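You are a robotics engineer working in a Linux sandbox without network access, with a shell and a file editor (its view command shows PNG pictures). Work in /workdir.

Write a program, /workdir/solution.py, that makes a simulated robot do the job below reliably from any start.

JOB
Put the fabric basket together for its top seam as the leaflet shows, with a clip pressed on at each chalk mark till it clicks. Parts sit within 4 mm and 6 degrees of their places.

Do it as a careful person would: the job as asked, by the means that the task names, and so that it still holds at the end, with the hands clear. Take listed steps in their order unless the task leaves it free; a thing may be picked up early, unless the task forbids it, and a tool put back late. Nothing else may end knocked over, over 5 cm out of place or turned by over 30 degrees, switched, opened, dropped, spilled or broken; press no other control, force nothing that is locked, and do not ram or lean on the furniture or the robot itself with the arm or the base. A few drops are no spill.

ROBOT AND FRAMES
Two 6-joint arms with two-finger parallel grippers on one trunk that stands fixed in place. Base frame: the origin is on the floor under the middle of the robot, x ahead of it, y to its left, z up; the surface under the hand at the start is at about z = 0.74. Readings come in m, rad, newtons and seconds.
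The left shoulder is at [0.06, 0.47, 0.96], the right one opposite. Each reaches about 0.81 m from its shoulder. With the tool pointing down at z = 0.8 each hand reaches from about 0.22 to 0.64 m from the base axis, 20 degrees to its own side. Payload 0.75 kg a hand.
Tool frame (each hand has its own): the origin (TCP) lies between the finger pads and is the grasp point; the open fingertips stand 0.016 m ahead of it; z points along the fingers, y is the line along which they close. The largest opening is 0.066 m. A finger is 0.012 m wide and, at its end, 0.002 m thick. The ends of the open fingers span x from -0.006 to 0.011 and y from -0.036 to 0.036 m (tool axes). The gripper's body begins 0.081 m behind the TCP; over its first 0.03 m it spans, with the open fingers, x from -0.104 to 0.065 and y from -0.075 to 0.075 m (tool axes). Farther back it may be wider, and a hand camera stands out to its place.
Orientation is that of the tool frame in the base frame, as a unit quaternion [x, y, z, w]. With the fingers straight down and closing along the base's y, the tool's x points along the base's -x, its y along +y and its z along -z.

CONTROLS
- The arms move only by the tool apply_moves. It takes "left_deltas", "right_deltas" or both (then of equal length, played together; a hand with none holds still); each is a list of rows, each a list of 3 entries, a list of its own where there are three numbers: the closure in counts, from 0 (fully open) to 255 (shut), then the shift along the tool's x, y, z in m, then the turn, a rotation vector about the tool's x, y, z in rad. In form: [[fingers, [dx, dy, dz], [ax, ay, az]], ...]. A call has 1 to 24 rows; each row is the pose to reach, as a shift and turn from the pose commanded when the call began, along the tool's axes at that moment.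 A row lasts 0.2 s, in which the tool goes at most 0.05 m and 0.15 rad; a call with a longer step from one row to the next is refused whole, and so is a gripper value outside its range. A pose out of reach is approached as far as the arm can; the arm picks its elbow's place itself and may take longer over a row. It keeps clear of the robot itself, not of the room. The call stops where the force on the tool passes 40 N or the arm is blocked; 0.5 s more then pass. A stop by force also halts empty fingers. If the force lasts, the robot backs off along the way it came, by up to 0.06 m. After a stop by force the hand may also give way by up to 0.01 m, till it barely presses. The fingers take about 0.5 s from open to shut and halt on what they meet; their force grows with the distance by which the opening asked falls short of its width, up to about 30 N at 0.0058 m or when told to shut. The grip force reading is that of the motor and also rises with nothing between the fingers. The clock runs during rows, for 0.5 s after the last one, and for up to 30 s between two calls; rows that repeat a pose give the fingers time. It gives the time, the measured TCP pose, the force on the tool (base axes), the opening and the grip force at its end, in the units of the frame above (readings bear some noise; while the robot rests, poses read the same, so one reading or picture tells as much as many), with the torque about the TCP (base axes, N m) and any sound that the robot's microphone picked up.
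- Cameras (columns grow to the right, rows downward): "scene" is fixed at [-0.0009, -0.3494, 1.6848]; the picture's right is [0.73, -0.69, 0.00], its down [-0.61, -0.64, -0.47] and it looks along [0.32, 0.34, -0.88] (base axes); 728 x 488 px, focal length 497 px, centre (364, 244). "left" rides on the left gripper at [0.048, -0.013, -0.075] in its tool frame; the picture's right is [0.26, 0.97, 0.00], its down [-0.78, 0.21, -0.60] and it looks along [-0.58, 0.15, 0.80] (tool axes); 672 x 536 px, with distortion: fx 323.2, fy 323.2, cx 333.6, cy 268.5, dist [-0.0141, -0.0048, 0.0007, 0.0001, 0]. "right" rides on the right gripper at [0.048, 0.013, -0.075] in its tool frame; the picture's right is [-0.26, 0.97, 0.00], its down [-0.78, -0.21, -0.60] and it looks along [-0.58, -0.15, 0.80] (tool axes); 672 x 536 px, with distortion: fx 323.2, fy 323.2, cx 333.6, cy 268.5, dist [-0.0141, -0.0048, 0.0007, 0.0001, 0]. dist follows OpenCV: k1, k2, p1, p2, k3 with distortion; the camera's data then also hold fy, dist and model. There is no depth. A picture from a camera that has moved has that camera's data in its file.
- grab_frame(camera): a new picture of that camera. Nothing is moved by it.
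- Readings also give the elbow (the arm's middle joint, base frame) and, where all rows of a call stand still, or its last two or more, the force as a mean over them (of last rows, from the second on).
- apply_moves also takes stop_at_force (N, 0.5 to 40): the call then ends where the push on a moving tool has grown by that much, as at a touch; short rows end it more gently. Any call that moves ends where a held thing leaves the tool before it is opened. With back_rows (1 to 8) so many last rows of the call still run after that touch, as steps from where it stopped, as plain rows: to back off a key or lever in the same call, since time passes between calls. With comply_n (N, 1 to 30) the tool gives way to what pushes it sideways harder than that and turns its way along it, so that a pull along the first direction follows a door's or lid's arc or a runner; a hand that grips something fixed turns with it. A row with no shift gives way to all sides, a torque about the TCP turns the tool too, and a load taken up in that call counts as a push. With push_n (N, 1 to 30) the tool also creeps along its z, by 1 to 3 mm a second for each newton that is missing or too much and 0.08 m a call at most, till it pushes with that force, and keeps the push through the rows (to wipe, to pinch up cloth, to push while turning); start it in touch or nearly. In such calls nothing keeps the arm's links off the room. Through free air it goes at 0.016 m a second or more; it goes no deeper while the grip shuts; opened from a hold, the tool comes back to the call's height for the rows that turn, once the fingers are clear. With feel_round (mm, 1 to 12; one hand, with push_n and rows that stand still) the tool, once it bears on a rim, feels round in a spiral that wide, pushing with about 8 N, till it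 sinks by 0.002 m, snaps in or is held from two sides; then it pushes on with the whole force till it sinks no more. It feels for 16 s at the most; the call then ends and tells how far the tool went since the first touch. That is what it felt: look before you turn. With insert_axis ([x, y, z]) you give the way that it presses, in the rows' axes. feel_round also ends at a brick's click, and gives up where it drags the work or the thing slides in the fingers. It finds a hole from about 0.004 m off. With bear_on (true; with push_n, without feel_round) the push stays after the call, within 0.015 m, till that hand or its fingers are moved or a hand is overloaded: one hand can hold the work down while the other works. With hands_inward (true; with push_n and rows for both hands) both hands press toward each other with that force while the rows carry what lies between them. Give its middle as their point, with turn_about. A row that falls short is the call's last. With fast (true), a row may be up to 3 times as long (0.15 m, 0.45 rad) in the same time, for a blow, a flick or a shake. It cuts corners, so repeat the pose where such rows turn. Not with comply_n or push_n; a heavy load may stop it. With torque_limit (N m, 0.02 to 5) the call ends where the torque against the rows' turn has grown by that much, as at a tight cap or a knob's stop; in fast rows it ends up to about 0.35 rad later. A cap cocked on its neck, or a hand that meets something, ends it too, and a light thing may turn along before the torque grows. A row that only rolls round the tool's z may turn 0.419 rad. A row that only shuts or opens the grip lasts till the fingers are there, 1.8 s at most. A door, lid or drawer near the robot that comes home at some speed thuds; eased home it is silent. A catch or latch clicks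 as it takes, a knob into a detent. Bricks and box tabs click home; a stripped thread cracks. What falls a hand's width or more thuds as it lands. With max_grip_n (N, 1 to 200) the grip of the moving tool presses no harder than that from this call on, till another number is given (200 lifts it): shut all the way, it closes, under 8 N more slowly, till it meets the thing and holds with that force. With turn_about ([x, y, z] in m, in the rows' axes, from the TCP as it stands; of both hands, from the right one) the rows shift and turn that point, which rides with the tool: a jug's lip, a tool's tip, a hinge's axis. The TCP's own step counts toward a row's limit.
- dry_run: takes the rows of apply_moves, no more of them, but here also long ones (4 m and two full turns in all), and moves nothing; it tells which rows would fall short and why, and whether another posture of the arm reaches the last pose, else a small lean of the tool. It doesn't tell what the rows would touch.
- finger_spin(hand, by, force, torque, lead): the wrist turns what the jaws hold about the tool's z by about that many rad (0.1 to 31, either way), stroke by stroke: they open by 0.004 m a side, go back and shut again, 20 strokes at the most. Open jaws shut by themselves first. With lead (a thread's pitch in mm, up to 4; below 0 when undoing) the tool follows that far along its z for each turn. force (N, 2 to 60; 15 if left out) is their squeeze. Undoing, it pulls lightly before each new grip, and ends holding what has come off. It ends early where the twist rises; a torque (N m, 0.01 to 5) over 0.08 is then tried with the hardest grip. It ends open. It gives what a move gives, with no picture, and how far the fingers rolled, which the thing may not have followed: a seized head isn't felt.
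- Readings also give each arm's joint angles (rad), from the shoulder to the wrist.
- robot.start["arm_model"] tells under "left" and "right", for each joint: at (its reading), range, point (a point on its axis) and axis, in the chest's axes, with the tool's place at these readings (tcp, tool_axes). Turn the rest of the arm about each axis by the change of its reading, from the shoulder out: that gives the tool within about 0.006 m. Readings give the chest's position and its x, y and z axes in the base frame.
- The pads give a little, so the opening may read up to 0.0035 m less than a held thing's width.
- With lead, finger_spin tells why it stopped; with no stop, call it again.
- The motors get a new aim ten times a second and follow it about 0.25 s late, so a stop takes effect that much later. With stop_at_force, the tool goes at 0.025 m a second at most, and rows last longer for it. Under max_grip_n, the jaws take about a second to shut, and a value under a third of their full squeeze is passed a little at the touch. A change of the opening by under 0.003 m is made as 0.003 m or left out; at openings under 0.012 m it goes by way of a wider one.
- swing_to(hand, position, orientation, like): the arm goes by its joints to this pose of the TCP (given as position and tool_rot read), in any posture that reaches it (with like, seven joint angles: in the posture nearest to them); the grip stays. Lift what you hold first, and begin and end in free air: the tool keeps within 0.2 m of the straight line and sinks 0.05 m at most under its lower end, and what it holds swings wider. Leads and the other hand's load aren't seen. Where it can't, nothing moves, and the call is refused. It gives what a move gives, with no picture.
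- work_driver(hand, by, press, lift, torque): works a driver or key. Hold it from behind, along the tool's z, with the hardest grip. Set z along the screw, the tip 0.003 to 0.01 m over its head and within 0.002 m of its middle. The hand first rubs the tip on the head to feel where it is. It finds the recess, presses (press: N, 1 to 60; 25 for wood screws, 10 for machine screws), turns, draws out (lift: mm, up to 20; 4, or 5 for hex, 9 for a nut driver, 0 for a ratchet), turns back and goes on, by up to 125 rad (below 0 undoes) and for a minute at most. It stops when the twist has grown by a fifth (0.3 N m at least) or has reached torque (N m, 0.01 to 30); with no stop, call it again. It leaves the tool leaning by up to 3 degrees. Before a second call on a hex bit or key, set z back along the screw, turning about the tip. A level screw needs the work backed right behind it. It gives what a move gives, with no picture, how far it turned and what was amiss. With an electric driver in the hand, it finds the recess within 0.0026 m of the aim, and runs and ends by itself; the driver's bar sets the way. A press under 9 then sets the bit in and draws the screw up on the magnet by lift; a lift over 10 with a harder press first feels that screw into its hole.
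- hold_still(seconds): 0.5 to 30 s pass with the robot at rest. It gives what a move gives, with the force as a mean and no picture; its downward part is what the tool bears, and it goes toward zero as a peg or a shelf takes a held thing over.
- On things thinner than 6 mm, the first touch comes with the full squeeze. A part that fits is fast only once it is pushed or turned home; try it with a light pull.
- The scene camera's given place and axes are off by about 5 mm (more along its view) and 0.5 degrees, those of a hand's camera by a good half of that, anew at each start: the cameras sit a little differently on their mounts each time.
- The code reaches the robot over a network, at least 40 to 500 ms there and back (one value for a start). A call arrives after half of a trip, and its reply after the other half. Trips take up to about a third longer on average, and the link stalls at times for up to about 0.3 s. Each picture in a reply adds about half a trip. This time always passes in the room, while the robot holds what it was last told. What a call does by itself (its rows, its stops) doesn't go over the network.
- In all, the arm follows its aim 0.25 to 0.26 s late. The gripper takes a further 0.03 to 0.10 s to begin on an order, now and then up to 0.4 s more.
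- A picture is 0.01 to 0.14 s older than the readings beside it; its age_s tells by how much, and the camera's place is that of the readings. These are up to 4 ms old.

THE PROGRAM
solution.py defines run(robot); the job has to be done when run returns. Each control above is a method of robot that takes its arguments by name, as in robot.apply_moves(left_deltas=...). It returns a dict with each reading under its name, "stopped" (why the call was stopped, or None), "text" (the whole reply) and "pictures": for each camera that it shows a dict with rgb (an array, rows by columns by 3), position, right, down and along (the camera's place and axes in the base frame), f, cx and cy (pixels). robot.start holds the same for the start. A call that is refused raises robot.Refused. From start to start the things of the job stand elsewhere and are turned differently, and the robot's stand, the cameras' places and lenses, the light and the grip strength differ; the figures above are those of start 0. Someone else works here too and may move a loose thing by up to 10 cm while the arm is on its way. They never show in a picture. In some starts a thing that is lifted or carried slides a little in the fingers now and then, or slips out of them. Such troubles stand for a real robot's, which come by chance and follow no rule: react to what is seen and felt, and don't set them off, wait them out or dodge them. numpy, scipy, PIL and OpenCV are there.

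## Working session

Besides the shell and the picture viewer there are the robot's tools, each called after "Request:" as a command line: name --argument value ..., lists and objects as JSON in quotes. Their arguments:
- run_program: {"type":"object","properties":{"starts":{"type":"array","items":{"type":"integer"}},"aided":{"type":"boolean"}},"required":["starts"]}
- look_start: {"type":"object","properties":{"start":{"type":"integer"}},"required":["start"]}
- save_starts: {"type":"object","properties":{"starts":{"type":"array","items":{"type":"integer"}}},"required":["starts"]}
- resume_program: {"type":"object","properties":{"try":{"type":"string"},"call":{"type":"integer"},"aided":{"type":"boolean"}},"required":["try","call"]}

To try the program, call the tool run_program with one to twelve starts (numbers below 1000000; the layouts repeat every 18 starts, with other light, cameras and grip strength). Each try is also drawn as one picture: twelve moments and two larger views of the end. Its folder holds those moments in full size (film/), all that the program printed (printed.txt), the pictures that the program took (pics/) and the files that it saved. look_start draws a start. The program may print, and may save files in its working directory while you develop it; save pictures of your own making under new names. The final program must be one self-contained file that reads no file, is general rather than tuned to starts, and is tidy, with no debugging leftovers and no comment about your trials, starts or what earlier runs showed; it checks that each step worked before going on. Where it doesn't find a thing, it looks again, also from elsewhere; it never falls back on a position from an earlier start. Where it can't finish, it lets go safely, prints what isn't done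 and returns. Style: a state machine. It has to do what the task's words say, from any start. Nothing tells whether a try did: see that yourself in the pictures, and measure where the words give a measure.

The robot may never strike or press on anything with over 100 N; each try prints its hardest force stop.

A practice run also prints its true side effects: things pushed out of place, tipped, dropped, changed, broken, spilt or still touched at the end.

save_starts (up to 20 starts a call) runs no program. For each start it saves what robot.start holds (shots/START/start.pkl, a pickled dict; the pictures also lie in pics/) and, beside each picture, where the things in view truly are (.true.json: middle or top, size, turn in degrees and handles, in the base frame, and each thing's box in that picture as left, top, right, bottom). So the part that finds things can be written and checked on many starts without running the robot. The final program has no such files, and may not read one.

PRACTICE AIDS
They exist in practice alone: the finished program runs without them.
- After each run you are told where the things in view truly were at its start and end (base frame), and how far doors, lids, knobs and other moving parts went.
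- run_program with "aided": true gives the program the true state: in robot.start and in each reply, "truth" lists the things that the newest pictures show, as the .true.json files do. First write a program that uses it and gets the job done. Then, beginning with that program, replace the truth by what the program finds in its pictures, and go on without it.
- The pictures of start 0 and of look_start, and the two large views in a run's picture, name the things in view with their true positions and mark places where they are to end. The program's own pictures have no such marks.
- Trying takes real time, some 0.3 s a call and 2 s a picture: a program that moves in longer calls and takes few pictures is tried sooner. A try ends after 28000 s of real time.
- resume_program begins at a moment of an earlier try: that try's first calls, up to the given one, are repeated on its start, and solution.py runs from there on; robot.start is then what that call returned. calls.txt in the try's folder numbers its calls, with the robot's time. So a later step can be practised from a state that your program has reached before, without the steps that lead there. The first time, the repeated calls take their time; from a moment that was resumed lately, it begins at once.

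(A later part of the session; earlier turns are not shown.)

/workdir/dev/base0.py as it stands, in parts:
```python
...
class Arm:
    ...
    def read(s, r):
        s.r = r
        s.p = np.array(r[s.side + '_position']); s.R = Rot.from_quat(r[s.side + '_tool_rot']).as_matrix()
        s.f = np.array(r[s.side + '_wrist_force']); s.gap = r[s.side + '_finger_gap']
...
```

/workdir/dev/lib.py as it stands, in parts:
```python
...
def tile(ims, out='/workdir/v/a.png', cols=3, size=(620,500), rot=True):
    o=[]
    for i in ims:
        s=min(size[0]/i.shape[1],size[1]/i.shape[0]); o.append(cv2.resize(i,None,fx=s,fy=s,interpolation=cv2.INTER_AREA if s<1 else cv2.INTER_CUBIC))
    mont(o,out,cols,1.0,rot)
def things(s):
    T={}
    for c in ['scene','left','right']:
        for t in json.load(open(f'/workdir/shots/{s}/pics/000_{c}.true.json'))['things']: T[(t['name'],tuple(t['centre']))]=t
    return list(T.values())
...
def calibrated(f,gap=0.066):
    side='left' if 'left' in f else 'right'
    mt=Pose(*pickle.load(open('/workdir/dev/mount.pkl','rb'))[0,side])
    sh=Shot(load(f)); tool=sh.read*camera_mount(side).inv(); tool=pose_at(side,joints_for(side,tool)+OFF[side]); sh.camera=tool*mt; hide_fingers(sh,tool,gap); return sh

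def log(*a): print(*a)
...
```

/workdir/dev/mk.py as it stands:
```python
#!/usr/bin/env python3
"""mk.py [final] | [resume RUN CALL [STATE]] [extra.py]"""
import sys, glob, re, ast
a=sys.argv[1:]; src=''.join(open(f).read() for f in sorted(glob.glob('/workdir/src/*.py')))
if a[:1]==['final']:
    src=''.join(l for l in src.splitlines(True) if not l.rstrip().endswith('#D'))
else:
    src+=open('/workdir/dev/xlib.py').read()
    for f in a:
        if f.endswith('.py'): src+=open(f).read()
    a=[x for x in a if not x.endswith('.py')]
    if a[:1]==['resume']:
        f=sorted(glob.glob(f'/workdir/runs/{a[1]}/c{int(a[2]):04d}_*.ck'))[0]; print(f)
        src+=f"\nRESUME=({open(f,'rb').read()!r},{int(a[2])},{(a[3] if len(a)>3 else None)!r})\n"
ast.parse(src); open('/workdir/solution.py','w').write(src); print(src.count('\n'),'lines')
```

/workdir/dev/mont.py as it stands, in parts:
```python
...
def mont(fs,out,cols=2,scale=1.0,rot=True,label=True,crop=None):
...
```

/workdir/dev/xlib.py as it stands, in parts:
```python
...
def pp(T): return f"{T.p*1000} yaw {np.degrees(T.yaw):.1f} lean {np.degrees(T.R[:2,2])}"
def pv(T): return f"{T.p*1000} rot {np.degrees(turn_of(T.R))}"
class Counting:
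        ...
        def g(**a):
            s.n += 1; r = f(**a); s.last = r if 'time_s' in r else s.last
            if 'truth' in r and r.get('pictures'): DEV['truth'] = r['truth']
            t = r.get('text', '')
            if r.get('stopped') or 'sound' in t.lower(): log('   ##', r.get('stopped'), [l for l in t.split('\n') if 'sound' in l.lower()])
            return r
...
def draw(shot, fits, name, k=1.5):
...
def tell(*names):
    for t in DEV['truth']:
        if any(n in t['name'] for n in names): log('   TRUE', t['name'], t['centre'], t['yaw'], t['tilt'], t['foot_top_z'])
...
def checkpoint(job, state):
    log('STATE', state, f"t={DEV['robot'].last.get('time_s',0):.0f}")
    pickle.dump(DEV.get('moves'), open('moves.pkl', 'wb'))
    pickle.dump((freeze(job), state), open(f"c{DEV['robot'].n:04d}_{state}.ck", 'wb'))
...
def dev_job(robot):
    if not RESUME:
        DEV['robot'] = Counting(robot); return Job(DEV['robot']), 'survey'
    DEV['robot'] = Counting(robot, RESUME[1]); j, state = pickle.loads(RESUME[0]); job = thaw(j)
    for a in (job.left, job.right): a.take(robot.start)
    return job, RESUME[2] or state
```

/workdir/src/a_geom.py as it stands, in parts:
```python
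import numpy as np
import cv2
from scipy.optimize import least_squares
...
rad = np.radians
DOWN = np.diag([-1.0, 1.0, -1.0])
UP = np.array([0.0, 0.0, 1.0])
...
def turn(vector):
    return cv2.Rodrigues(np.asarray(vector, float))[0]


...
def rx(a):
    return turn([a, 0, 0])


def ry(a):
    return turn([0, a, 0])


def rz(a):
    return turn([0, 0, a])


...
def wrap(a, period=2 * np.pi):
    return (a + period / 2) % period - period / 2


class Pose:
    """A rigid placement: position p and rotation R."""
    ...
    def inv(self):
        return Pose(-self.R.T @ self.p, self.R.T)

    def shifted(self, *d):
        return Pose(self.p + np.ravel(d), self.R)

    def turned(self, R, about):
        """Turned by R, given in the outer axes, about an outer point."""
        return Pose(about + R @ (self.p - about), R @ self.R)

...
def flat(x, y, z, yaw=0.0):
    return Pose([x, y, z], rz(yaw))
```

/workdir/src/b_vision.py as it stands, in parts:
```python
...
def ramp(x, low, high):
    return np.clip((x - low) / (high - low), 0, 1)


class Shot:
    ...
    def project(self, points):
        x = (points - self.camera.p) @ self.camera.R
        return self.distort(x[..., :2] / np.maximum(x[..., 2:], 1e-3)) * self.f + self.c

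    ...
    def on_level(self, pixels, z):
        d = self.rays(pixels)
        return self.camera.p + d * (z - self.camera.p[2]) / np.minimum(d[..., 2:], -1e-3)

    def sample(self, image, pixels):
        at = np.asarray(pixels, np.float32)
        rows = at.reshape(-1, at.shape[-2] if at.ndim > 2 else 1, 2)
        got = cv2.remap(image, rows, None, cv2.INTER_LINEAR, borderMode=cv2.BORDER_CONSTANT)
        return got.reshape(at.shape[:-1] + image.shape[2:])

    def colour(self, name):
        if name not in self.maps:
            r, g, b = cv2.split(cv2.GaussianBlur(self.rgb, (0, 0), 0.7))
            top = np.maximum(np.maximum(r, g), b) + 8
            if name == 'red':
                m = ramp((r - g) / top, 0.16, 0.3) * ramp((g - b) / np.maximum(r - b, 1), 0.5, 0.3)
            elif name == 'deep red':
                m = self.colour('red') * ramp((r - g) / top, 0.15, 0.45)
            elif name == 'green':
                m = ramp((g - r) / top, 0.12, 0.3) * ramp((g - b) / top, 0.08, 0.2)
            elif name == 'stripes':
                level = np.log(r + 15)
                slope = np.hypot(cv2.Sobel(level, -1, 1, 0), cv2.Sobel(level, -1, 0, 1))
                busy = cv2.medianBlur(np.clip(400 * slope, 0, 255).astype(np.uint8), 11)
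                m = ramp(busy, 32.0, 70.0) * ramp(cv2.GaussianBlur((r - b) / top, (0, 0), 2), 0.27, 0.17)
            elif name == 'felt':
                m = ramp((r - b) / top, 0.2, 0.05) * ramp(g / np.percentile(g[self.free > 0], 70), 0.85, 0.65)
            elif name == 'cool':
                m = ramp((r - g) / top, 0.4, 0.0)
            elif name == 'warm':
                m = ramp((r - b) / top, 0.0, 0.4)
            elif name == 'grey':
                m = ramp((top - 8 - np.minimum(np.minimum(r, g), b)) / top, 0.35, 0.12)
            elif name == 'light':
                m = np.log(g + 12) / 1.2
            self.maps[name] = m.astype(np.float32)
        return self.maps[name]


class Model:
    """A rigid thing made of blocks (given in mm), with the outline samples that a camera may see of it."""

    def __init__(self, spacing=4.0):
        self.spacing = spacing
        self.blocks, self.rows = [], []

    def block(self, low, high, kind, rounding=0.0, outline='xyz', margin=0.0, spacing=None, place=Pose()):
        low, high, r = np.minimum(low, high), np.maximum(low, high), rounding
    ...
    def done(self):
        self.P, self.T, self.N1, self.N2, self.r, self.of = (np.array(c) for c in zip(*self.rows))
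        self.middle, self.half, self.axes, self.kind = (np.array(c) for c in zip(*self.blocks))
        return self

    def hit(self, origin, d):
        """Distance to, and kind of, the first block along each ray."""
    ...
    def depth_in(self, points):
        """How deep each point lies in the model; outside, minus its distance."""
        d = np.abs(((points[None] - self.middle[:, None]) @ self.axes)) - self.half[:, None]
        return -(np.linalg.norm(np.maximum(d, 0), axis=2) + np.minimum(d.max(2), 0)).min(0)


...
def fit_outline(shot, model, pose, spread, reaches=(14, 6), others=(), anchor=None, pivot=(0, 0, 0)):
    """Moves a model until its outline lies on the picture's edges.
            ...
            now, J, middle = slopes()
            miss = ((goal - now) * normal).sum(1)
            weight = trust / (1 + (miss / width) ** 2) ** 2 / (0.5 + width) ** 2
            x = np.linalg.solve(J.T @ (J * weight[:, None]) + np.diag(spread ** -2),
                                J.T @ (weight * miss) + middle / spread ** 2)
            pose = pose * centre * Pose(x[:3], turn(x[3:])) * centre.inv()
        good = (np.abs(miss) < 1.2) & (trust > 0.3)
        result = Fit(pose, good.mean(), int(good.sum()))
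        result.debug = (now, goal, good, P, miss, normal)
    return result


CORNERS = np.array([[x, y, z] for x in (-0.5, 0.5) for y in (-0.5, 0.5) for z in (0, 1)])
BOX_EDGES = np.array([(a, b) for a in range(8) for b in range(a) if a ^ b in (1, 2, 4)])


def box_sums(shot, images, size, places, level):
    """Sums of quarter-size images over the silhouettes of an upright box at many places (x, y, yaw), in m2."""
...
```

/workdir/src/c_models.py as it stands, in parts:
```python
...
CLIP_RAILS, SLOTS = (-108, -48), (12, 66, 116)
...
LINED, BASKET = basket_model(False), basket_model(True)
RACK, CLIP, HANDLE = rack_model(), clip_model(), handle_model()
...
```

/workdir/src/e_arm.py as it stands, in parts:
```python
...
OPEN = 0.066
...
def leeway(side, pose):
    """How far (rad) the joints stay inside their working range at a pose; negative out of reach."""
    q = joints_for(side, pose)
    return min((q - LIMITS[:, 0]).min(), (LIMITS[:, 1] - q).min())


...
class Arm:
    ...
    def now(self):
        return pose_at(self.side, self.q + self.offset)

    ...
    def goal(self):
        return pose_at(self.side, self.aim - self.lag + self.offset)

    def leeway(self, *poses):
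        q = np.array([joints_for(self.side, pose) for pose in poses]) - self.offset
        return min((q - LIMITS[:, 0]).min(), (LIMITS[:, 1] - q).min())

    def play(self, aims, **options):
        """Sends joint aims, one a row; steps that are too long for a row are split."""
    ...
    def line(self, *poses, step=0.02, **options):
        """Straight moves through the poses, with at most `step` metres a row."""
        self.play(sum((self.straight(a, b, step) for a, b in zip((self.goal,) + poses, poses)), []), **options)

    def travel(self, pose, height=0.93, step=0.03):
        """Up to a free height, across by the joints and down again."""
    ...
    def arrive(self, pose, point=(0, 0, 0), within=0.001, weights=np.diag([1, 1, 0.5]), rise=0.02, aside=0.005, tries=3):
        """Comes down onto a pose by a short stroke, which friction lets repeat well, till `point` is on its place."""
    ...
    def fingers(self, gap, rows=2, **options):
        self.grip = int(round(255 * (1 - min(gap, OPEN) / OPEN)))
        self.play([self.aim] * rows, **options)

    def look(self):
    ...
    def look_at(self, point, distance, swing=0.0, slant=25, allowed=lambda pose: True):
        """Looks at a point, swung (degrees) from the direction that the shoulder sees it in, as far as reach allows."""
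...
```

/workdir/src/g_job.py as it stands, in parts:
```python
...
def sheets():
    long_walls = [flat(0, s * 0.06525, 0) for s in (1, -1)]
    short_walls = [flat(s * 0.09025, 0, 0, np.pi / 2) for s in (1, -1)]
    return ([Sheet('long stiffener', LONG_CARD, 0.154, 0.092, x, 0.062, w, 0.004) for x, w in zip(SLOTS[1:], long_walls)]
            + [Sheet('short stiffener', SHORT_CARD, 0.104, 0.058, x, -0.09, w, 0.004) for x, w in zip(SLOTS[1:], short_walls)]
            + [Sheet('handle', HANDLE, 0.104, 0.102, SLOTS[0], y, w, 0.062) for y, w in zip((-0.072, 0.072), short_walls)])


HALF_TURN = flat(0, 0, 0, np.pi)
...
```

View /workdir/v/a.png

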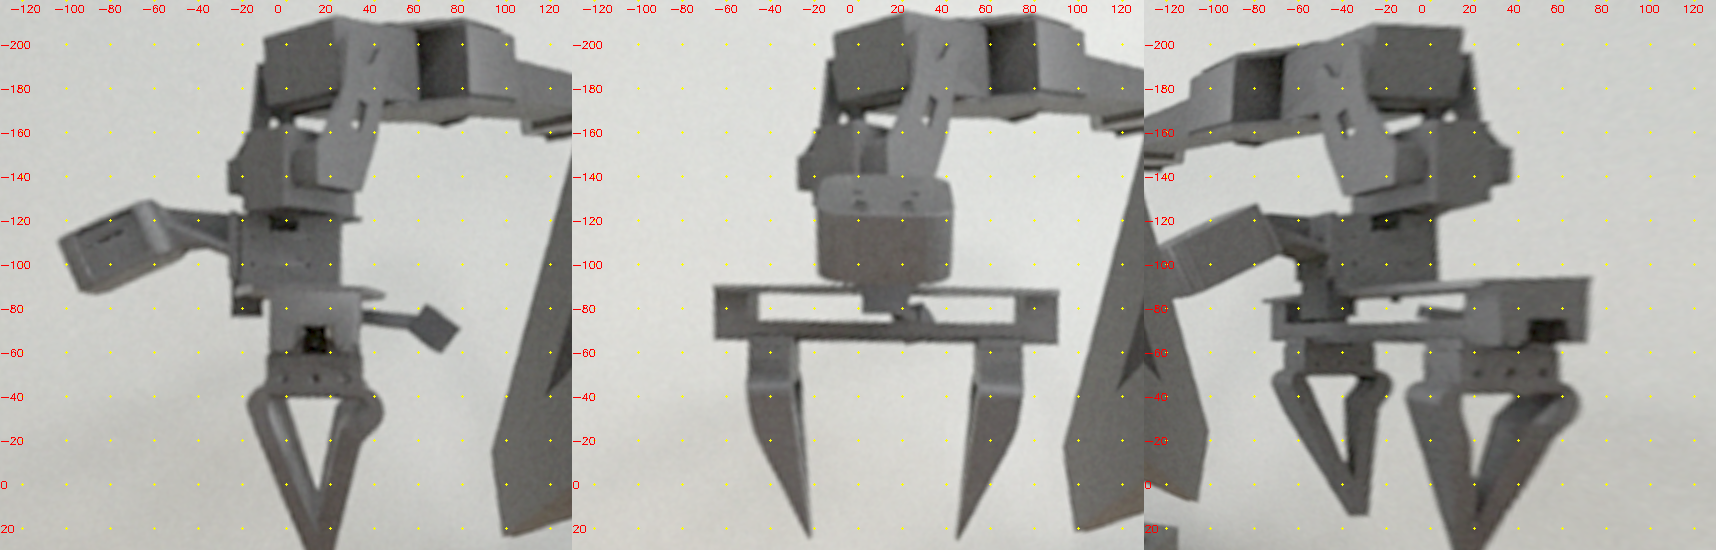

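```bash
cd /workdir && ls runs/003_start0/pics runs/005_start0/pics runs/013_start13 | grep -v json | tr '\n' ' '; cat > dev/t32.py <<'E'
exec(open('/workdir/dev/lib.py').read())
ims=[]
for f in sorted(glob.glob('runs/003_start0/pics/*right.png'))+sorted(glob.glob('runs/005_start0/pics/*right.png')):
    sh=calibrated(f); g=sh.colour('green')
    n,lab,st,c=cv2.connectedComponentsWithStats((g>0.5).astype(np.uint8))
    for i in range(1,n):
        if st[i,4]>1100:
            x,y=c[i].astype(int); r=60
            if x<r or y<r or x>sh.w-r or y>sh.h-r: continue
            a=sh.rgb[y-r:y+r,x-r:x+r,::-1].astype(np.uint8); b=cv2.cvtColor((g[y-r:y+r,x-r:x+r]*255).astype(np.uint8),cv2.COLOR_GRAY2BGR)
            ims.append(np.hstack([a,b])); print(f,c[i],st[i,4])
mont(ims[:20],'v/a.png',4,1.3)
E
python3 dev/t32.py | head -30
```

```text
runs/003_start0/pics: 000_left.png 000_right.png 000_scene.png 002_left.png 004_left.png 006_left.png 009_left.png 011_left.png 013_left.png 016_right.png 018_right.png 020_right.png 022_right.png 025_right.png 027_right.png 029_right.png 030_scene.png  runs/005_start0/pics: 000_left.png 000_right.png 000_scene.png 003_left.png 005_left.png 008_left.png 011_left.png 013_left.png 015_left.png 018_left.png 020_left.png 024_left.png 026_left.png 028_left.png 031_left.png 035_right.png 037_right.png 041_right.png 044_right.png 046_right.png 050_right.png 053_right.png 055_right.png 056_scene.png  runs/013_start13: calls.txt d001_right.jpg d001_right.pkl d002_right.jpg d002_right.pkl d003_right.jpg d003_right.pkl d004_right.jpg d004_right.pkl d005_left.jpg d005_left.pkl d006_left.jpg d006_left.pkl d007_left.jpg d007_left.pkl film film.png pics printed.txt solution.py runs/003_start0/pics/018_right.png [237.54 108.79] 1983
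runs/003_start0/pics/018_right.png [425.1  180.59] 1527
runs/003_start0/pics/018_right.png [287.87 246.23] 1258
runs/003_start0/pics/020_right.png [82.3  80.55] 4980
runs/003_start0/pics/020_right.png [353.08 182.22] 2480
runs/003_start0/pics/022_right.png [188.52  60.25] 1567
runs/003_start0/pics/025_right.png [364.12 109.31] 1186
runs/003_start0/pics/025_right.png [139.26 180.44] 1115
runs/003_start0/pics/027_right.png [373.69 208.99] 3127
runs/005_start0/pics/035_right.png [572.27 132.73] 6801
runs/005_start0/pics/035_right.png [321.56 194.64] 2692
runs/005_start0/pics/037_right.png [315.69 203.83] 3705
runs/005_start0/pics/041_right.png [309.28 203.62] 5985
runs/005_start0/pics/041_right.png [466.65 292.88] 1363
runs/005_start0/pics/041_right.png [319.31 326.33] 1261
runs/005_start0/pics/044_right.png [318.15 184.77] 2496
runs/005_start0/pics/044_right.png [608.4  168.69] 1696
runs/005_start0/pics/044_right.png [308.65 322.77] 1185
runs/005_start0/pics/046_right.png [331.11 177.74] 2050
runs/005_start0/pics/046_right.png [ 93.27 421.42] 2577
runs/005_start0/pics/046_right.png [306.95 438.69] 3218
runs/005_start0/pics/050_right.png [566.54  91.1 ] 1666
```

View /workdir/v/a.png

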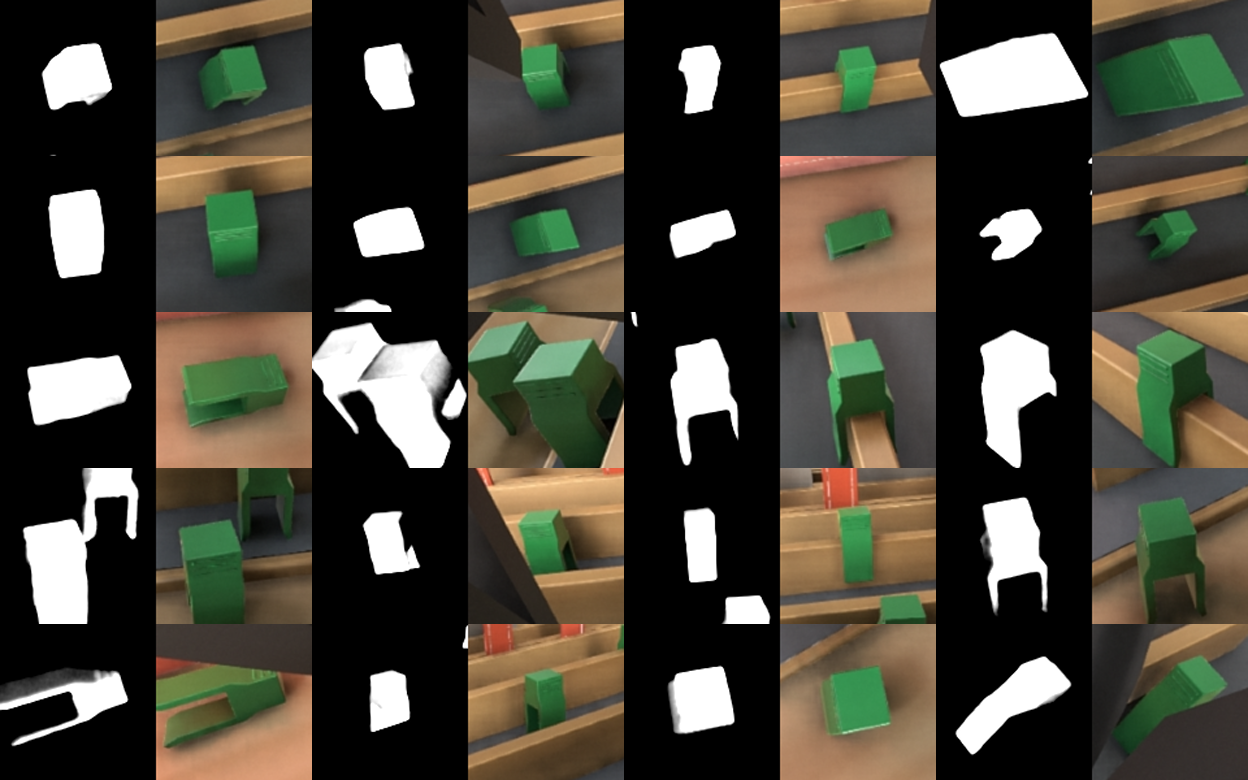

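```bash
cd /workdir && python3 - <<'E'
import re
p='src/b_vision.py'; s=open(p).read()
s=s.replace("m = ramp((g - r) / top, 0.12, 0.3) * ramp((g - b) / top, 0.08, 0.2)","m = ramp((g - r) / top, 0.02, 0.2) * ramp((g - b) / top, 0.06, 0.17)")
s=s.replace("        result.debug = (now, goal, good, P, miss, normal)\n","        result.debug = (now, goal, good, P, miss, normal)  #D\n")
s+='''

class Patch:
    """The part of a picture around a point, as evidence for a green thing: 1 for, -1 against, 0 where it may be hidden."""

    def __init__(self, shot, point, per_mm, others=()):
        self.shot, self.point, self.half = shot, point, int(50 * per_mm)
        self.reach = int(27 * per_mm)
        distance = np.linalg.norm(point - shot.camera.p)
        self.step = shot.f[0] / ((point - shot.camera.p) @ shot.camera.R[:, 2]) / 1000 / per_mm
        self.centre = shot.project(point)
        cells = np.arange(-self.half, self.half + 1)
        at = self.centre + self.step * np.stack(np.meshgrid(cells, cells), -1)
        self.green, seen = shot.sample(shot.colour('green'), at), shot.sample(shot.free, at)
        rays = shot.rays(at[::3, ::3])
        for model, pose in others:
            depth, _ = model.hit(pose.inv()(shot.camera.p), rays.reshape(-1, 3) @ pose.R)
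            level = shot.camera.p[2] + depth * rays[..., 2].ravel()
            hidden = ((depth < distance + 0.004) & (level > point[2] - 0.012)).reshape(rays.shape[:2])
            seen = seen * (1 - cv2.resize(cv2.dilate(hidden.astype(np.float32), np.ones((2, 2))), seen.shape))
        self.evidence = (self.green - (1 - self.green) * seen).astype(np.float32)
        self.area = per_mm ** -2

    def silhouette(self, model, pose, half):
        mask = np.zeros((2 * half + 1,) * 2, np.uint8)
        for at in (self.shot.project(pose(model.corners)) - self.centre) / self.step + half:
            cv2.fillConvexPoly(mask, cv2.convexHull(np.round(8 * at).astype(np.int32)), 1, cv2.LINE_8, 3)
        return mask.astype(np.float32)

    def scores(self, model, poses, shifts, slack):
        """The evidence (mm2) inside the silhouette, for each pose and each shift of it; slack is in cells."""
        at = (self.shot.project(self.point + shifts) - self.centre) / self.step + self.half - self.reach
        sums = (cv2.matchTemplate(self.evidence, self.silhouette(model, pose, self.reach), cv2.TM_CCORR) for pose in poses)
        return self.area * np.array([self.shot.sample(cv2.dilate(s, np.ones((2 * slack + 1,) * 2)), at) for s in sums])

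    def overlap(self, model, pose):
        """The share of the silhouette and of the green just around it on which both agree."""
        mask = self.silhouette(model, pose, self.half)
        near = cv2.dilate(mask, np.ones((self.reach // 3,) * 2))
        both = (mask * self.green).sum()
        return both / ((mask * np.abs(self.evidence)).sum() + ((near - mask) * self.green).sum() + 30 / self.area)


def best_match(patches, model, poses, shifts, slack=0, bonus=0.0):
    """The pose, shifted, whose silhouettes agree best with all patches, and its number."""
    scores = sum(patch.scores(model, poses, shifts, slack) for patch in patches) + bonus
    i, j = np.unravel_index(scores.argmax(), scores.shape)
    return poses[i].shifted(shifts[j]), i


def lattice(reach, step, a=(1, 0, 0), b=(0, 1, 0)):
    s = np.arange(-reach, reach + step / 2, step)
    return (s[:, None, None] * a + s[None, :, None] * b).reshape(-1, 3)
'''
s=s.replace("""        self.middle, self.half, self.axes, self.kind = (np.array(c) for c in zip(*self.blocks))
""","""        self.middle, self.half, self.axes, self.kind = (np.array(c) for c in zip(*self.blocks))
        self.corners = self.middle[:, None] + ((2 * CORNERS - [0, 0, 1]) * self.half[:, None]) @ self.axes.transpose(0, 2, 1)
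""")
c="""CORNERS = np.array([[x, y, z] for x in (-0.5, 0.5) for y in (-0.5, 0.5) for z in (0, 1)])
BOX_EDGES = np.array([(a, b) for a in range(8) for b in range(a) if a ^ b in (1, 2, 4)])


"""
s=s.replace(c,'').replace("class Model:",c+"class Model:")
open(p,'w').write(s)
E
cat > src/f_clips.py <<'E'


# ---------------------------------------------------------------- clips

TABLE, BOARD, RAIL, MAT, RIM = 0.74, 0.748, 0.753, 0.748, 0.1
CLIP_MIDDLE = np.array([0, 0, 0.018])
ATTITUDES = {'upright': Pose(), 'on its side': Pose([-0.018, 0, 0.007], ry(rad(90))),
             'on a leg': Pose([0, 0.018, 0.0113], rx(rad(99))), 'on its head': Pose([0, 0, 0.033], rx(np.pi))}


def green_spots(shot):
    """The places of green blobs that have about the size of a clip."""
    _, _, stats, middles = cv2.connectedComponentsWithStats((shot.colour('green') > 0.6).astype(np.uint8))
    spots = shot.on_level(middles[1:], TABLE + 0.021)
    area = stats[1:, 4] * (1000 * np.linalg.norm(spots - shot.camera.p, axis=1) / shot.f[0]) ** 2
    return spots[(area > 70) & (area < 2500)]


class Clip:
    """A loose clip: its attitude, and the level frame that it rests on."""

    def __init__(self, attitude, base, share=1.0):
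        self.attitude, self.base, self.share = attitude, base, share

    @property
    def pose(self):
        return self.base * ATTITUDES[self.attitude]

    @property
    def middle(self):
        return self.pose(CLIP_MIDDLE)


def floor_misfit(points, levels, rack):
    """For places and the levels that a clip would rest on there: 0 where the rack allows that, else 1."""
    x, y, _ = rack.inv()(points).T
    out = np.maximum(np.abs(x), np.abs(y)) - 0.1425
    astride = (np.abs(x[:, None] - np.array(CLIP_RAILS) / 1000).min(1) < 0.005) & (np.abs(y) < 0.125)
    return 1.0 - np.select([levels == TABLE, levels == BOARD], [out > -0.003, out < 0.006], astride)


def match_clip(shots, spot, rack, others, reach=0.016):
    """The clip near a spot, from its silhouettes in some pictures."""
    point = np.r_[spot[:2], TABLE + 0.02]
    kinds = [(name, yaw) for name in ATTITUDES for yaw in rad(np.arange(0, 360 if 'its side' in name or 'leg' in name else 180, 15))]
    levels = np.repeat([TABLE, BOARD, RAIL], len(lattice(reach, 0.001)))
    shifts = np.tile(lattice(reach, 0.001), (3, 1)) + (levels - BOARD)[:, None] * UP
    poses = [Clip(name, flat(*point[:2], BOARD, yaw)).pose for name, yaw in kinds]
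    patches = [Patch(shot, point, 1.2, others) for shot in shots]
    scores = sum(patch.scores(CLIP, poses, shifts, 1) for patch in patches)
    scores -= 25 * len(shots) * floor_misfit(point + shifts, levels, rack)
    found = []
    for i in np.argsort(-scores.max(1))[:6]:
        base = flat(*point[:2], BOARD, kinds[i][1]).shifted(shifts[scores[i].argmax()])
        each = [refine_clip(shot, Clip(kinds[i][0], base), others, 0.0025, 9) for shot in shots]
        each[-1].share = np.mean([clip.share for clip in each])
        yaw = np.mean([wrap(clip.base.yaw - base.yaw) for clip in each]) + base.yaw
        found.append(Clip(kinds[i][0], flat(*each[-1].base.p, yaw), each[-1].share))
    log('      match', [(c.attitude, round(np.degrees(c.base.yaw)), round(c.base.p[2] * 1000 - 740), round(c.share, 2)) for c in found])  #D
    return max(found, key=lambda clip: clip.share)


def refine_clip(shot, clip, others, reach, swing):
    """A clip's place and turn from one picture, within reach (m) and swing (degrees) of what is known."""
    patch = Patch(shot, clip.middle, 2, others)
    poses = [Clip(clip.attitude, clip.base * flat(0, 0, 0, a)).pose for a in rad(np.arange(-swing, swing + 1, 3))]
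    pose, _ = best_match([patch], CLIP, poses, lattice(reach, 0.0005))
    return Clip(clip.attitude, pose * ATTITUDES[clip.attitude].inv(), patch.overlap(CLIP, pose))
E
sed -i 's/^TABLE, MAT, RIM = .*$//' src/g_job.py
cat > dev/t33.py <<'E'
exec(open('/workdir/dev/lib.py').read())
for k,a in ATTITUDES.items(): print(k,a(CLIP.corners)[...,2].min()*1000,a(CLIP_MIDDLE)*1000)
shots=[calibrated(f) for f in sorted(glob.glob('runs/003_start0/pics/0[1-9]*right.png'))+sorted(glob.glob('runs/005_start0/pics/0[1-9]*right.png'))]
rack=flat(0.405,-0.213,0.74)
for t in things(0):
    if 'clip' not in t['name']: continue
    c=np.array(t['centre'])
    ok=[s for s in shots if np.linalg.norm(s.camera.p-c)<0.24 and s.sample(cv2.erode(s.free,np.ones((41,41))),s.project(c[None]))[0]>0.9]
    print(t['centre'],t['yaw'],t['tilt'],t['foot_top_z'],len(ok))
    for i in range(min(len(ok)-1,3)):
        t0=time.time(); cl=match_clip(ok[i:i+2],c,rack,[(RACK,rack)]); print('  ->',cl.attitude,cl.middle*1000,round(time.time()-t0,2), [np.round((s.camera.p-c)*1000) for s in ok[i:i+2]])
E
python3 dev/t33.py
```

```text
upright 0.0 [ 0.  0. 18.]
on its side 0.0 [0. 0. 7.]
on a leg 0.11336950939404983 [0.   0.22 8.48]
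on its head 0.0 [ 0. -0. 15.]
[0.325, 0.012, 0.749] -173.0 99 [0.738, 0.759] 1
[0.335, -0.157, 0.764] 87.0 0 [0.748, 0.781] 5
      match [('upright', 87, 8, np.float32(0.85)), ('on its head', 86, 8, np.float32(0.82)), ('upright', 84, 8, np.float32(0.84)), ('on its head', 84, 8, np.float32(0.82)), ('upright', 96, 8, np.float32(0.84)), ('upright', 0, 8, np.float32(0.74))]
  -> upright [ 335. -164.  766.] 0.57 [array([-54.,   0., 129.]), array([-54.,   3., 219.])]
      match [('upright', 92, 8, np.float32(0.84)), ('upright', 96, 8, np.float32(0.83)), ('upright', 84, 8, np.float32(0.81)), ('upright', -3, 8, np.float32(0.67)), ('on its head', -1, 8, np.float32(0.67)), ('upright', 174, 8, np.float32(0.67))]
  -> upright [ 333.5 -164.5  766. ] 0.5 [array([-54.,   3., 219.]), array([   8., -178.,   92.])]
      match [('upright', 86, 8, np.float32(0.9)), ('upright', 82, 8, np.float32(0.88)), ('upright', 96, 8, np.float32(0.89)), ('upright', 1, 8, np.float32(0.74)), ('upright', 111, 8, np.float32(0.79)), ('upright', 16, 8, np.float32(0.76))]
  -> upright [ 334.5 -164.   766. ] 0.55 [array([   8., -178.,   92.]), array([-158.,  102.,   82.])]
[0.359, -0.24, 0.769] -90.0 0 [0.753, 0.786] 4
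      match [('upright', 92, 13, np.float32(0.9)), ('upright', 96, 13, np.float32(0.88)), ('upright', 84, 13, np.float32(0.87)), ('upright', 69, 13, np.float32(0.8)), ('upright', 111, 13, np.float32(0.8)), ('upright', 15, 13, np.float32(0.79))]
  -> upright [ 356.5 -247.   771. ] 0.59 [array([-106.,   45.,  167.]), array([-16., -95.,  87.])]
      match [('upright', 88, 13, np.float32(0.91)), ('upright', 96, 13, np.float32(0.89)), ('on its head', -8, 13, np.float32(0.82)), ('upright', -3, 13, np.float32(0.82)), ('upright', 165, 13, np.float32(0.83)), ('on its head', 165, 13, np.float32(0.82))]
  -> upright [ 356.5 -248.   771. ] 0.49 [array([-16., -95.,  87.]), array([-64., -81.,  74.])]
      match [('upright', 87, 13, np.float32(0.92)), ('upright', 96, 13, np.float32(0.9)), ('on its head', 93, 13, np.float32(0.85)), ('upright', 84, 13, np.float32(0.91)), ('on its head', 105, 13, np.float32(0.85)), ('upright', 111, 13, np.float32(0.86))]
  -> upright [ 357.  -248.5  771. ] 0.5 [array([-64., -81.,  74.]), array([-191.,   17.,   79.])]
[0.367, -0.354, 0.764] 47.0 0 [0.748, 0.781] 0
[0.245, -0.09, 0.756] -21.0 0 [0.74, 0.773] 3
      match [('upright', 158, 0, np.float32(0.87)), ('upright', 159, 0, np.float32(0.88)), ('upright', 144, 0, np.float32(0.78)), ('upright', -9, 0, np.float32(0.8)), ('on its head', 67, 0, np.float32(0.7)), ('on its head', 72, 0, np.float32(0.7))]
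  -> upright [245.5 -96.5 758. ] 0.58 [array([ 11.,  95., 121.]), array([-68.,  35.,  90.])]
      match [('upright', 158, 0, np.float32(0.86)), ('upright', 157, 0, np.float32(0.86)), ('upright', 144, 0, np.float32(0.78)), ('upright', 67, 0, np.float32(0.74)), ('upright', -9, 0, np.float32(0.77)), ('upright', 66, 0, np.float32(0.75))]
  -> upright [246.  -96.5 758. ] 0.5 [array([-68.,  35.,  90.]), array([  1.,   7., 120.])]
[0.25, -0.223, 0.756] 94.0 0 [0.74, 0.773] 3
      match [('upright', 78, 0, np.float32(0.76)), ('upright', 88, 0, np.float32(0.8)), ('upright', 3, 0, np.float32(0.74)), ('upright', 69, 0, np.float32(0.71)), ('upright', 16, 0, np.float32(0.7)), ('on its head', 1, 0, np.float32(0.69))]
  -> upright [ 249. -230.  758.] 0.53 [array([  3.,  28., 180.]), array([  93., -112.,  100.])]
      match [('upright', 87, 0, np.float32(0.78)), ('upright', 78, 0, np.float32(0.75)), ('on a leg', 78, 8, np.float32(0.73)), ('on a leg', 86, 8, np.float32(0.75)), ('on its head', 69, 0, np.float32(0.65)), ('on its head', 87, 0, np.float32(0.72))]
  -> upright [ 248.5 -230.   758. ] 0.49 [array([  93., -112.,  100.]), array([-82.,  -0.,  92.])]
[0.279, -0.244, 0.764] -5.0 0 [0.748, 0.781] 6
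      match [('upright', -4, 8, np.float32(0.89)), ('upright', 174, 8, np.float32(0.89)), ('on its head', -2, 8, np.float32(0.85)), ('on its head', 174, 8, np.float32(0.84)), ('upright', 6, 8, np.float32(0.85)), ('on its head', 6, 8, np.float32(0.81))]
  -> upright [ 277.5 -251.   766. ] 0.54 [array([-26.,  49., 172.]), array([  2.,  87., 129.])]
      match [('upright', -6, 8, np.float32(0.89)), ('on its head', -8, 8, np.float32(0.88)), ('upright', 172, 8, np.float32(0.89)), ('on its head', 172, 8, np.float32(0.88)), ('upright', 6, 8, np.float32(0.86)), ('on a leg', -8, 8, np.float32(0.82))]
  -> upright [ 277.5 -251.   766. ] 0.51 [array([  2.,  87., 129.]), array([  2.,  90., 219.])]
      match [('upright', -9, 8, np.float32(0.82)), ('upright', 171, 8, np.float32(0.82)), ('upright', 10, 8, np.float32(0.81)), ('on its head', 1, 8, np.float32(0.78)), ('upright', 159, 8, np.float32(0.79)), ('on its head', 12, 8, np.float32(0.78))]
  -> upright [ 275.5 -250.5  766. ] 0.53 [array([  2.,  90., 219.]), array([ 64., -91.,  92.])]
```

```bash
cd /workdir && cat >> src/d_hand.py <<'E'


def hand_points(gap):
    """Points on the hand's surface (tool frame), and the room that each of them needs."""
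    sections = np.array([(16, -3, 9, 0, 2), (-14, -11, 15, 0, 12), (-48, -22, 28, 3, 27), (-78, -22, 22, 0, 32)])
    points = []
    for z in (16, 12, 8, 3, -3, -10, -20, -30, -40, -50, -64):
        _, x0, x1, y0, y1 = (np.interp(-z, -sections[:, 0], column) for column in sections.T)
        points += [(x, s * (500 * gap + y), z) for x in np.linspace(x0, x1, 4) for y in (y0, y1) for s in (-1, 1)]
    for low, high in (((-22, -76, -102), (22, 76, -78)), ((40, -28, -92), (66, 28, -68)),
                      ((-106, -30, -140), (-48, 30, -88)), ((-32, -34, -215), (32, 34, -102))):
        box = np.stack(np.meshgrid(*(np.linspace(a, b, int((b - a) / 16) + 2) for a, b in zip(low, high))), -1).reshape(-1, 3)
        points += list(box[((box == low) | (box == high)).any(1)])
    points = np.array(points) / 1000
    return points, np.interp(-points[:, 2], (-0.016, 0.08), (0.001, 0.007))
E
cat >> src/c_models.py <<'E'


def obstacle(*blocks):
    m = Model().block(*blocks[0], 'solid', outline='z', spacing=1000)
    for low, high in blocks[1:]:
        m.block(low, high, 'solid', outline='')
    return m.done()


WALLS = [((-95, s * 61, 0), (95, s * 71, 100)) for s in (-1, 1)] + [((s * 86, -70, 0), (s * 95, 70, 100)) for s in (-1, 1)]
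BASKET_BULK = obstacle(((-95, -70, 0), (95, 70, 11)), ((-15, -4, 0), (15, 4, 42)), *WALLS)
HANDLE_BULK = obstacle(((-52, -3, 0), (52, 3, 82)), ((-38, -3, 0), (38, 3, 104)))
CLIP_BULK, SPOT_BULK = obstacle(((-7, -8, 0), (7, 8, 33))), obstacle(((-14, -14, 0), (14, 14, 43)))
E
cat >> src/f_clips.py <<'E'


FINGERTIP = np.array([0.003, 0, 0.016])


def clip_grip(closing, lean, roll=0):
    """A tool pose in a clip's frame. closing 0 or 180: across its legs; lean 0: from over its head (degrees)."""
    R = rz(rad(closing)) @ ry(rad(lean)) @ rx(rad(roll)) @ DOWN
    if closing % 180:
        aim = [0, 0, 0.025] + 0.003 * R[:, 2] if abs(lean) < 100 else [0, 0, 0.026]
    else:
        aim = [0, 0, 0.0255] if abs(lean) <= 20 else [0, 0, 0.014] + 0.003 * R[:, 2]
    return Pose(aim - R @ FINGERTIP, R)


def clearance(pose, gap, obstacles, extra=np.zeros((0, 3))):
    """How much room (m) the hand has to spare at a pose, with extra points that it carries."""
    points, need = hand_points(gap)
    points, need = pose(np.vstack([points, extra])), np.r_[need, np.zeros(len(extra))]
    room = points[:, 2] - TABLE
    for model, place in obstacles:
        room = np.minimum(room, -model.depth_in(place.inv()(points)))
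    return (room - need).min()
E
python3 - <<'E'
p='/workdir/src/d_hand.py'; s=open(p).read()
s=s.replace("def hand_points(gap):","@lru_cache\ndef hand_points(gap):")
open(p,'w').write(s)
p='/workdir/src/a_geom.py'; s=open(p).read()
s=s.replace("import numpy as np\n","from functools import lru_cache\n\nimport numpy as np\n")
open(p,'w').write(s)
E
cat > dev/x6.py <<'E'


def run(robot):
    job,_=dev_job(robot); arm=job.right; rack=job.place['rack']; basket=job.place['shell']
    obstacles=[(RACK,rack),(BASKET_BULK,basket)]+[(HANDLE_BULK,basket*flat(s*0.09025,0,0.062,np.pi/2)) for s in (-1,1)]+[(HANDLE_BULK,rack*job.sheets[0].in_rack)]
    ok=lambda pose: clearance(pose,OPEN,obstacles)>0.015
    shot=arm.look_at(rack([-0.05,0,0.02]),0.33,0,20,ok)
    rack=fit_outline(shot,RACK,rack,(0.01,0.01,0.002,0.01,0.01,0.05),(25,12,5)).pose; rack=flat(*rack.p[:2],TABLE,rack.yaw); log(pp(rack)); obstacles[0]=(RACK,rack)
    spots=green_spots(shot); log(spots*1000); draw(shot,[],'survey')
    for k,(near,mark) in enumerate((((0.357,-0.248),(-21,1)),((0.2775,-0.251),(21,1)),((0.249,-0.23),(63,1)))):
        spot=spots[np.linalg.norm(spots[:,:2]-near,axis=1).argmin()]
        shots=[arm.look_at(spot,0.15,sw,45,ok) for sw in (45,-45)]
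        for s in shots: draw(s,[],'clip')
        clip=match_clip(shots,spot,rack,[(RACK,rack)]); log(clip.attitude,pp(clip.base),clip.share)
        side=np.sign(basket.R[1,1])
        seat=basket*Pose([mark[0]/1000*side,0.0655*side,RIM-0.019])
        hold=max((clip_grip(c,0) for c in (0,180)),key=lambda g: arm.leeway(clip.pose*g))
        log('clear',clearance(clip.pose*hold,0.03,obstacles))
        arm.fingers(0.03)
        arm.travel((clip.pose*hold).shifted(0,0,0.045),0.88)
        arm.line((clip.pose*hold).shifted(0,0,0.025),step=0.005)
        shot=arm.look(); c2=refine_clip(shot,clip,[(RACK,rack)],0.006,0); log(pp(c2.base),c2.share); draw(shot,[],'pre'); clip=c2
        arm.arrive(clip.pose*hold)
        arm.fingers(0); log('gap',arm.gap,pv(clip.pose.inv()*arm.now*hold.inv()))
        held=hold.inv()
        arm.line(arm.goal.shifted(0,0,0.03),step=0.006)
        def in_hand(held,name):
            shot=arm.look(); now=arm.now; exp=now*held; mid=exp(CLIP_MIDDLE); patch=Patch(shot,mid,2)
            angles=np.arange(-12,13,2); sh=lattice(0.005,0.0005,now.R[:,0],now.R[:,2])
            poses=[exp.turned(turn(rad(a)*now.R[:,1]),mid) for a in angles]
            pose,_=best_match([patch],CLIP,poses,sh,0,-0.8*(sh**2).sum(1)*1e6-0.15*angles[:,None]**2)
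            f=fit_outline(shot,CLIP,exp,(0.002,0.0005,0.002,0.01,0.05,0.01),(8,4),pivot=CLIP_MIDDLE)
            log('  in hand',pv(exp.inv()*pose),patch.overlap(CLIP,pose),'outline',pv(exp.inv()*f.pose),f.share,f.count)
            return shot,f
        shot,f=in_hand(held,'held'); draw(shot,[f],'held')
        flip=max((Pose(),HALF_TURN),key=lambda h: min(clearance(seat*h*hold,0.03,obstacles),0.01)*100+arm.leeway(seat*h*hold))
        arm.travel((seat*flip*hold).shifted(0,0,0.045),0.98)
        for rep in range(2):
            arm.arrive((seat*flip*hold).shifted(0,0,0.023),held.p)
            shot,f=in_hand(held,'over'); b=fit_outline(shot,BASKET,basket,(0.004,0.004,0.002,0.01,0.01,0.02),(10,5),[(CLIP,f.pose)]); draw(shot,[f,b],'over')
            basket=b.pose; seat=basket*Pose([mark[0]/1000*side,0.0655*side,RIM-0.019]); log('  basket',b.share,b.count,'rel',pv(seat.inv()*f.pose*flip),arm.force)
        top=arm.goal
        if k<2:
            for d in [8,14,18,20,22,24,26,28,30,33,36,39,42]:
                arm.line(top.shifted(0,0,-d/1000),step=0.002); log('   press',d,pv(seat.inv()*arm.now*held*flip),arm.force,arm.gap)
                if 'click' in arm.reply['text'].lower(): log(arm.reply['text']); break
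        else:
            arm.line(top.shifted(0,0,-0.018),step=0.002); log('   press',pv(seat.inv()*arm.now*held*flip),arm.force,arm.gap)
            arm.play([arm.aim]*12,push_n=20); log('   push',pv(seat.inv()*arm.now*held*flip),arm.force,arm.gap); log(arm.reply['text'])
            arm.aim=arm.q.copy()
        shot,f=in_hand(held,'pressed'); draw(shot,[f],'pressed')
        arm.line(top.shifted(0,0,-0.023),step=0.004); log('   eased',pv(seat.inv()*arm.now*held*flip),arm.force,arm.gap)
        arm.fingers(0.03); arm.line(top.shifted(0,0,0.02),step=0.008); shot=arm.look(); draw(shot,[],'after'); tell('clip','shell')
        arm.fingers(OPEN)
        checkpoint(job,'x')
E
python3 dev/mk.py resume 015_start0 235 dev/x6.py; head -3 runs/015_start0/calls.txt; sed -n '233,238p' runs/015_start0/calls.txt | cut -c1-200
```

```text
/workdir/runs/015_start0/c0235_take_sheet.ck
1385 lines
1 1.9 s apply_moves
2 2.0 s grab_frame
3 4.8 s apply_moves
233 455.1 s apply_moves
234 458.7 s apply_moves
235 458.8 s grab_frame
236 462.1 s apply_moves
237 462.1 s grab_frame
238 463.5 s apply_moves
```

Request:
resume_program --try "015_start0" --call 235 --aided true

```text
start 0: the program ran to its end; ended at 670 s after 122 calls; force stops 0; side effects: none; picture: runs/017_start0/film.png
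truly, at the start (base frame, m): basket shell middle [0.435, 0.065, 0.79], turned -92.0 degrees; striped lining middle [0.47, 0.367, 0.796], turned -99.0 degrees; base pad middle [0.322, 0.39, 0.765], turned -99.0 degrees; long stiffener middle [0.523, -0.148, 0.794], turned -90.0 degrees; short stiffener middle [0.522, -0.3, 0.777], turned -90.0 degrees; basket handle middle [0.419, -0.138, 0.8], turned -90.0 degrees; long stiffener middle [0.473, -0.148, 0.794], turned -90.0 degrees; short stiffener middle [0.472, -0.3, 0.777], turned -90.0 degrees; basket handle middle [0.419, -0.282, 0.8], turned -90.0 degrees; binding clip middle [0.325, 0.012, 0.749], turned -173.0 degrees; binding clip middle [0.335, -0.157, 0.764], turned 87.0 degrees; binding clip middle [0.359, -0.24, 0.769], turned -90.0 degrees; binding clip middle [0.367, -0.354, 0.764], turned 47.0 degrees; binding clip middle [0.245, -0.09, 0.756], turned -21.0 degrees; binding clip middle [0.25, -0.223, 0.756], turned 94.0 degrees; binding clip middle [0.279, -0.244, 0.764], turned -5.0 degrees
truly, at the end (base frame, m): basket shell middle [0.444, -0.473, 0.79], turned 178.0 degrees; striped lining middle [0.443, -0.473, 0.792], turned 178.0 degrees; base pad middle [0.443, -0.473, 0.765], turned 178.0 degrees; long stiffener middle [0.443, -0.538, 0.79], turned 178.0 degrees; basket handle middle [0.414, -0.142, 0.8], turned -91.0 degrees; long stiffener middle [0.446, -0.408, 0.79], turned -2.0 degrees; short stiffener middle [0.534, -0.476, 0.773], turned -92.0 degrees; basket handle middle [0.536, -0.466, 0.87], turned -90.0 degrees; binding clip middle [0.325, 0.012, 0.749], turned -173.0 degrees; binding clip middle [0.329, -0.159, 0.764], turned 86.0 degrees; binding clip middle [0.425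, -0.408, 0.837], turned 178.0 degrees; binding clip middle [0.373, -0.383, 0.748], turned -9.0 degrees; binding clip middle [0.245, -0.09, 0.756], turned -21.0 degrees; binding clip middle [0.509, -0.409, 0.838], turned -2.0 degrees; binding clip middle [0.468, -0.409, 0.837], turned -2.0 degrees; binding clip middle [0.278, -0.368, 0.756], turned -27.0 degrees
```

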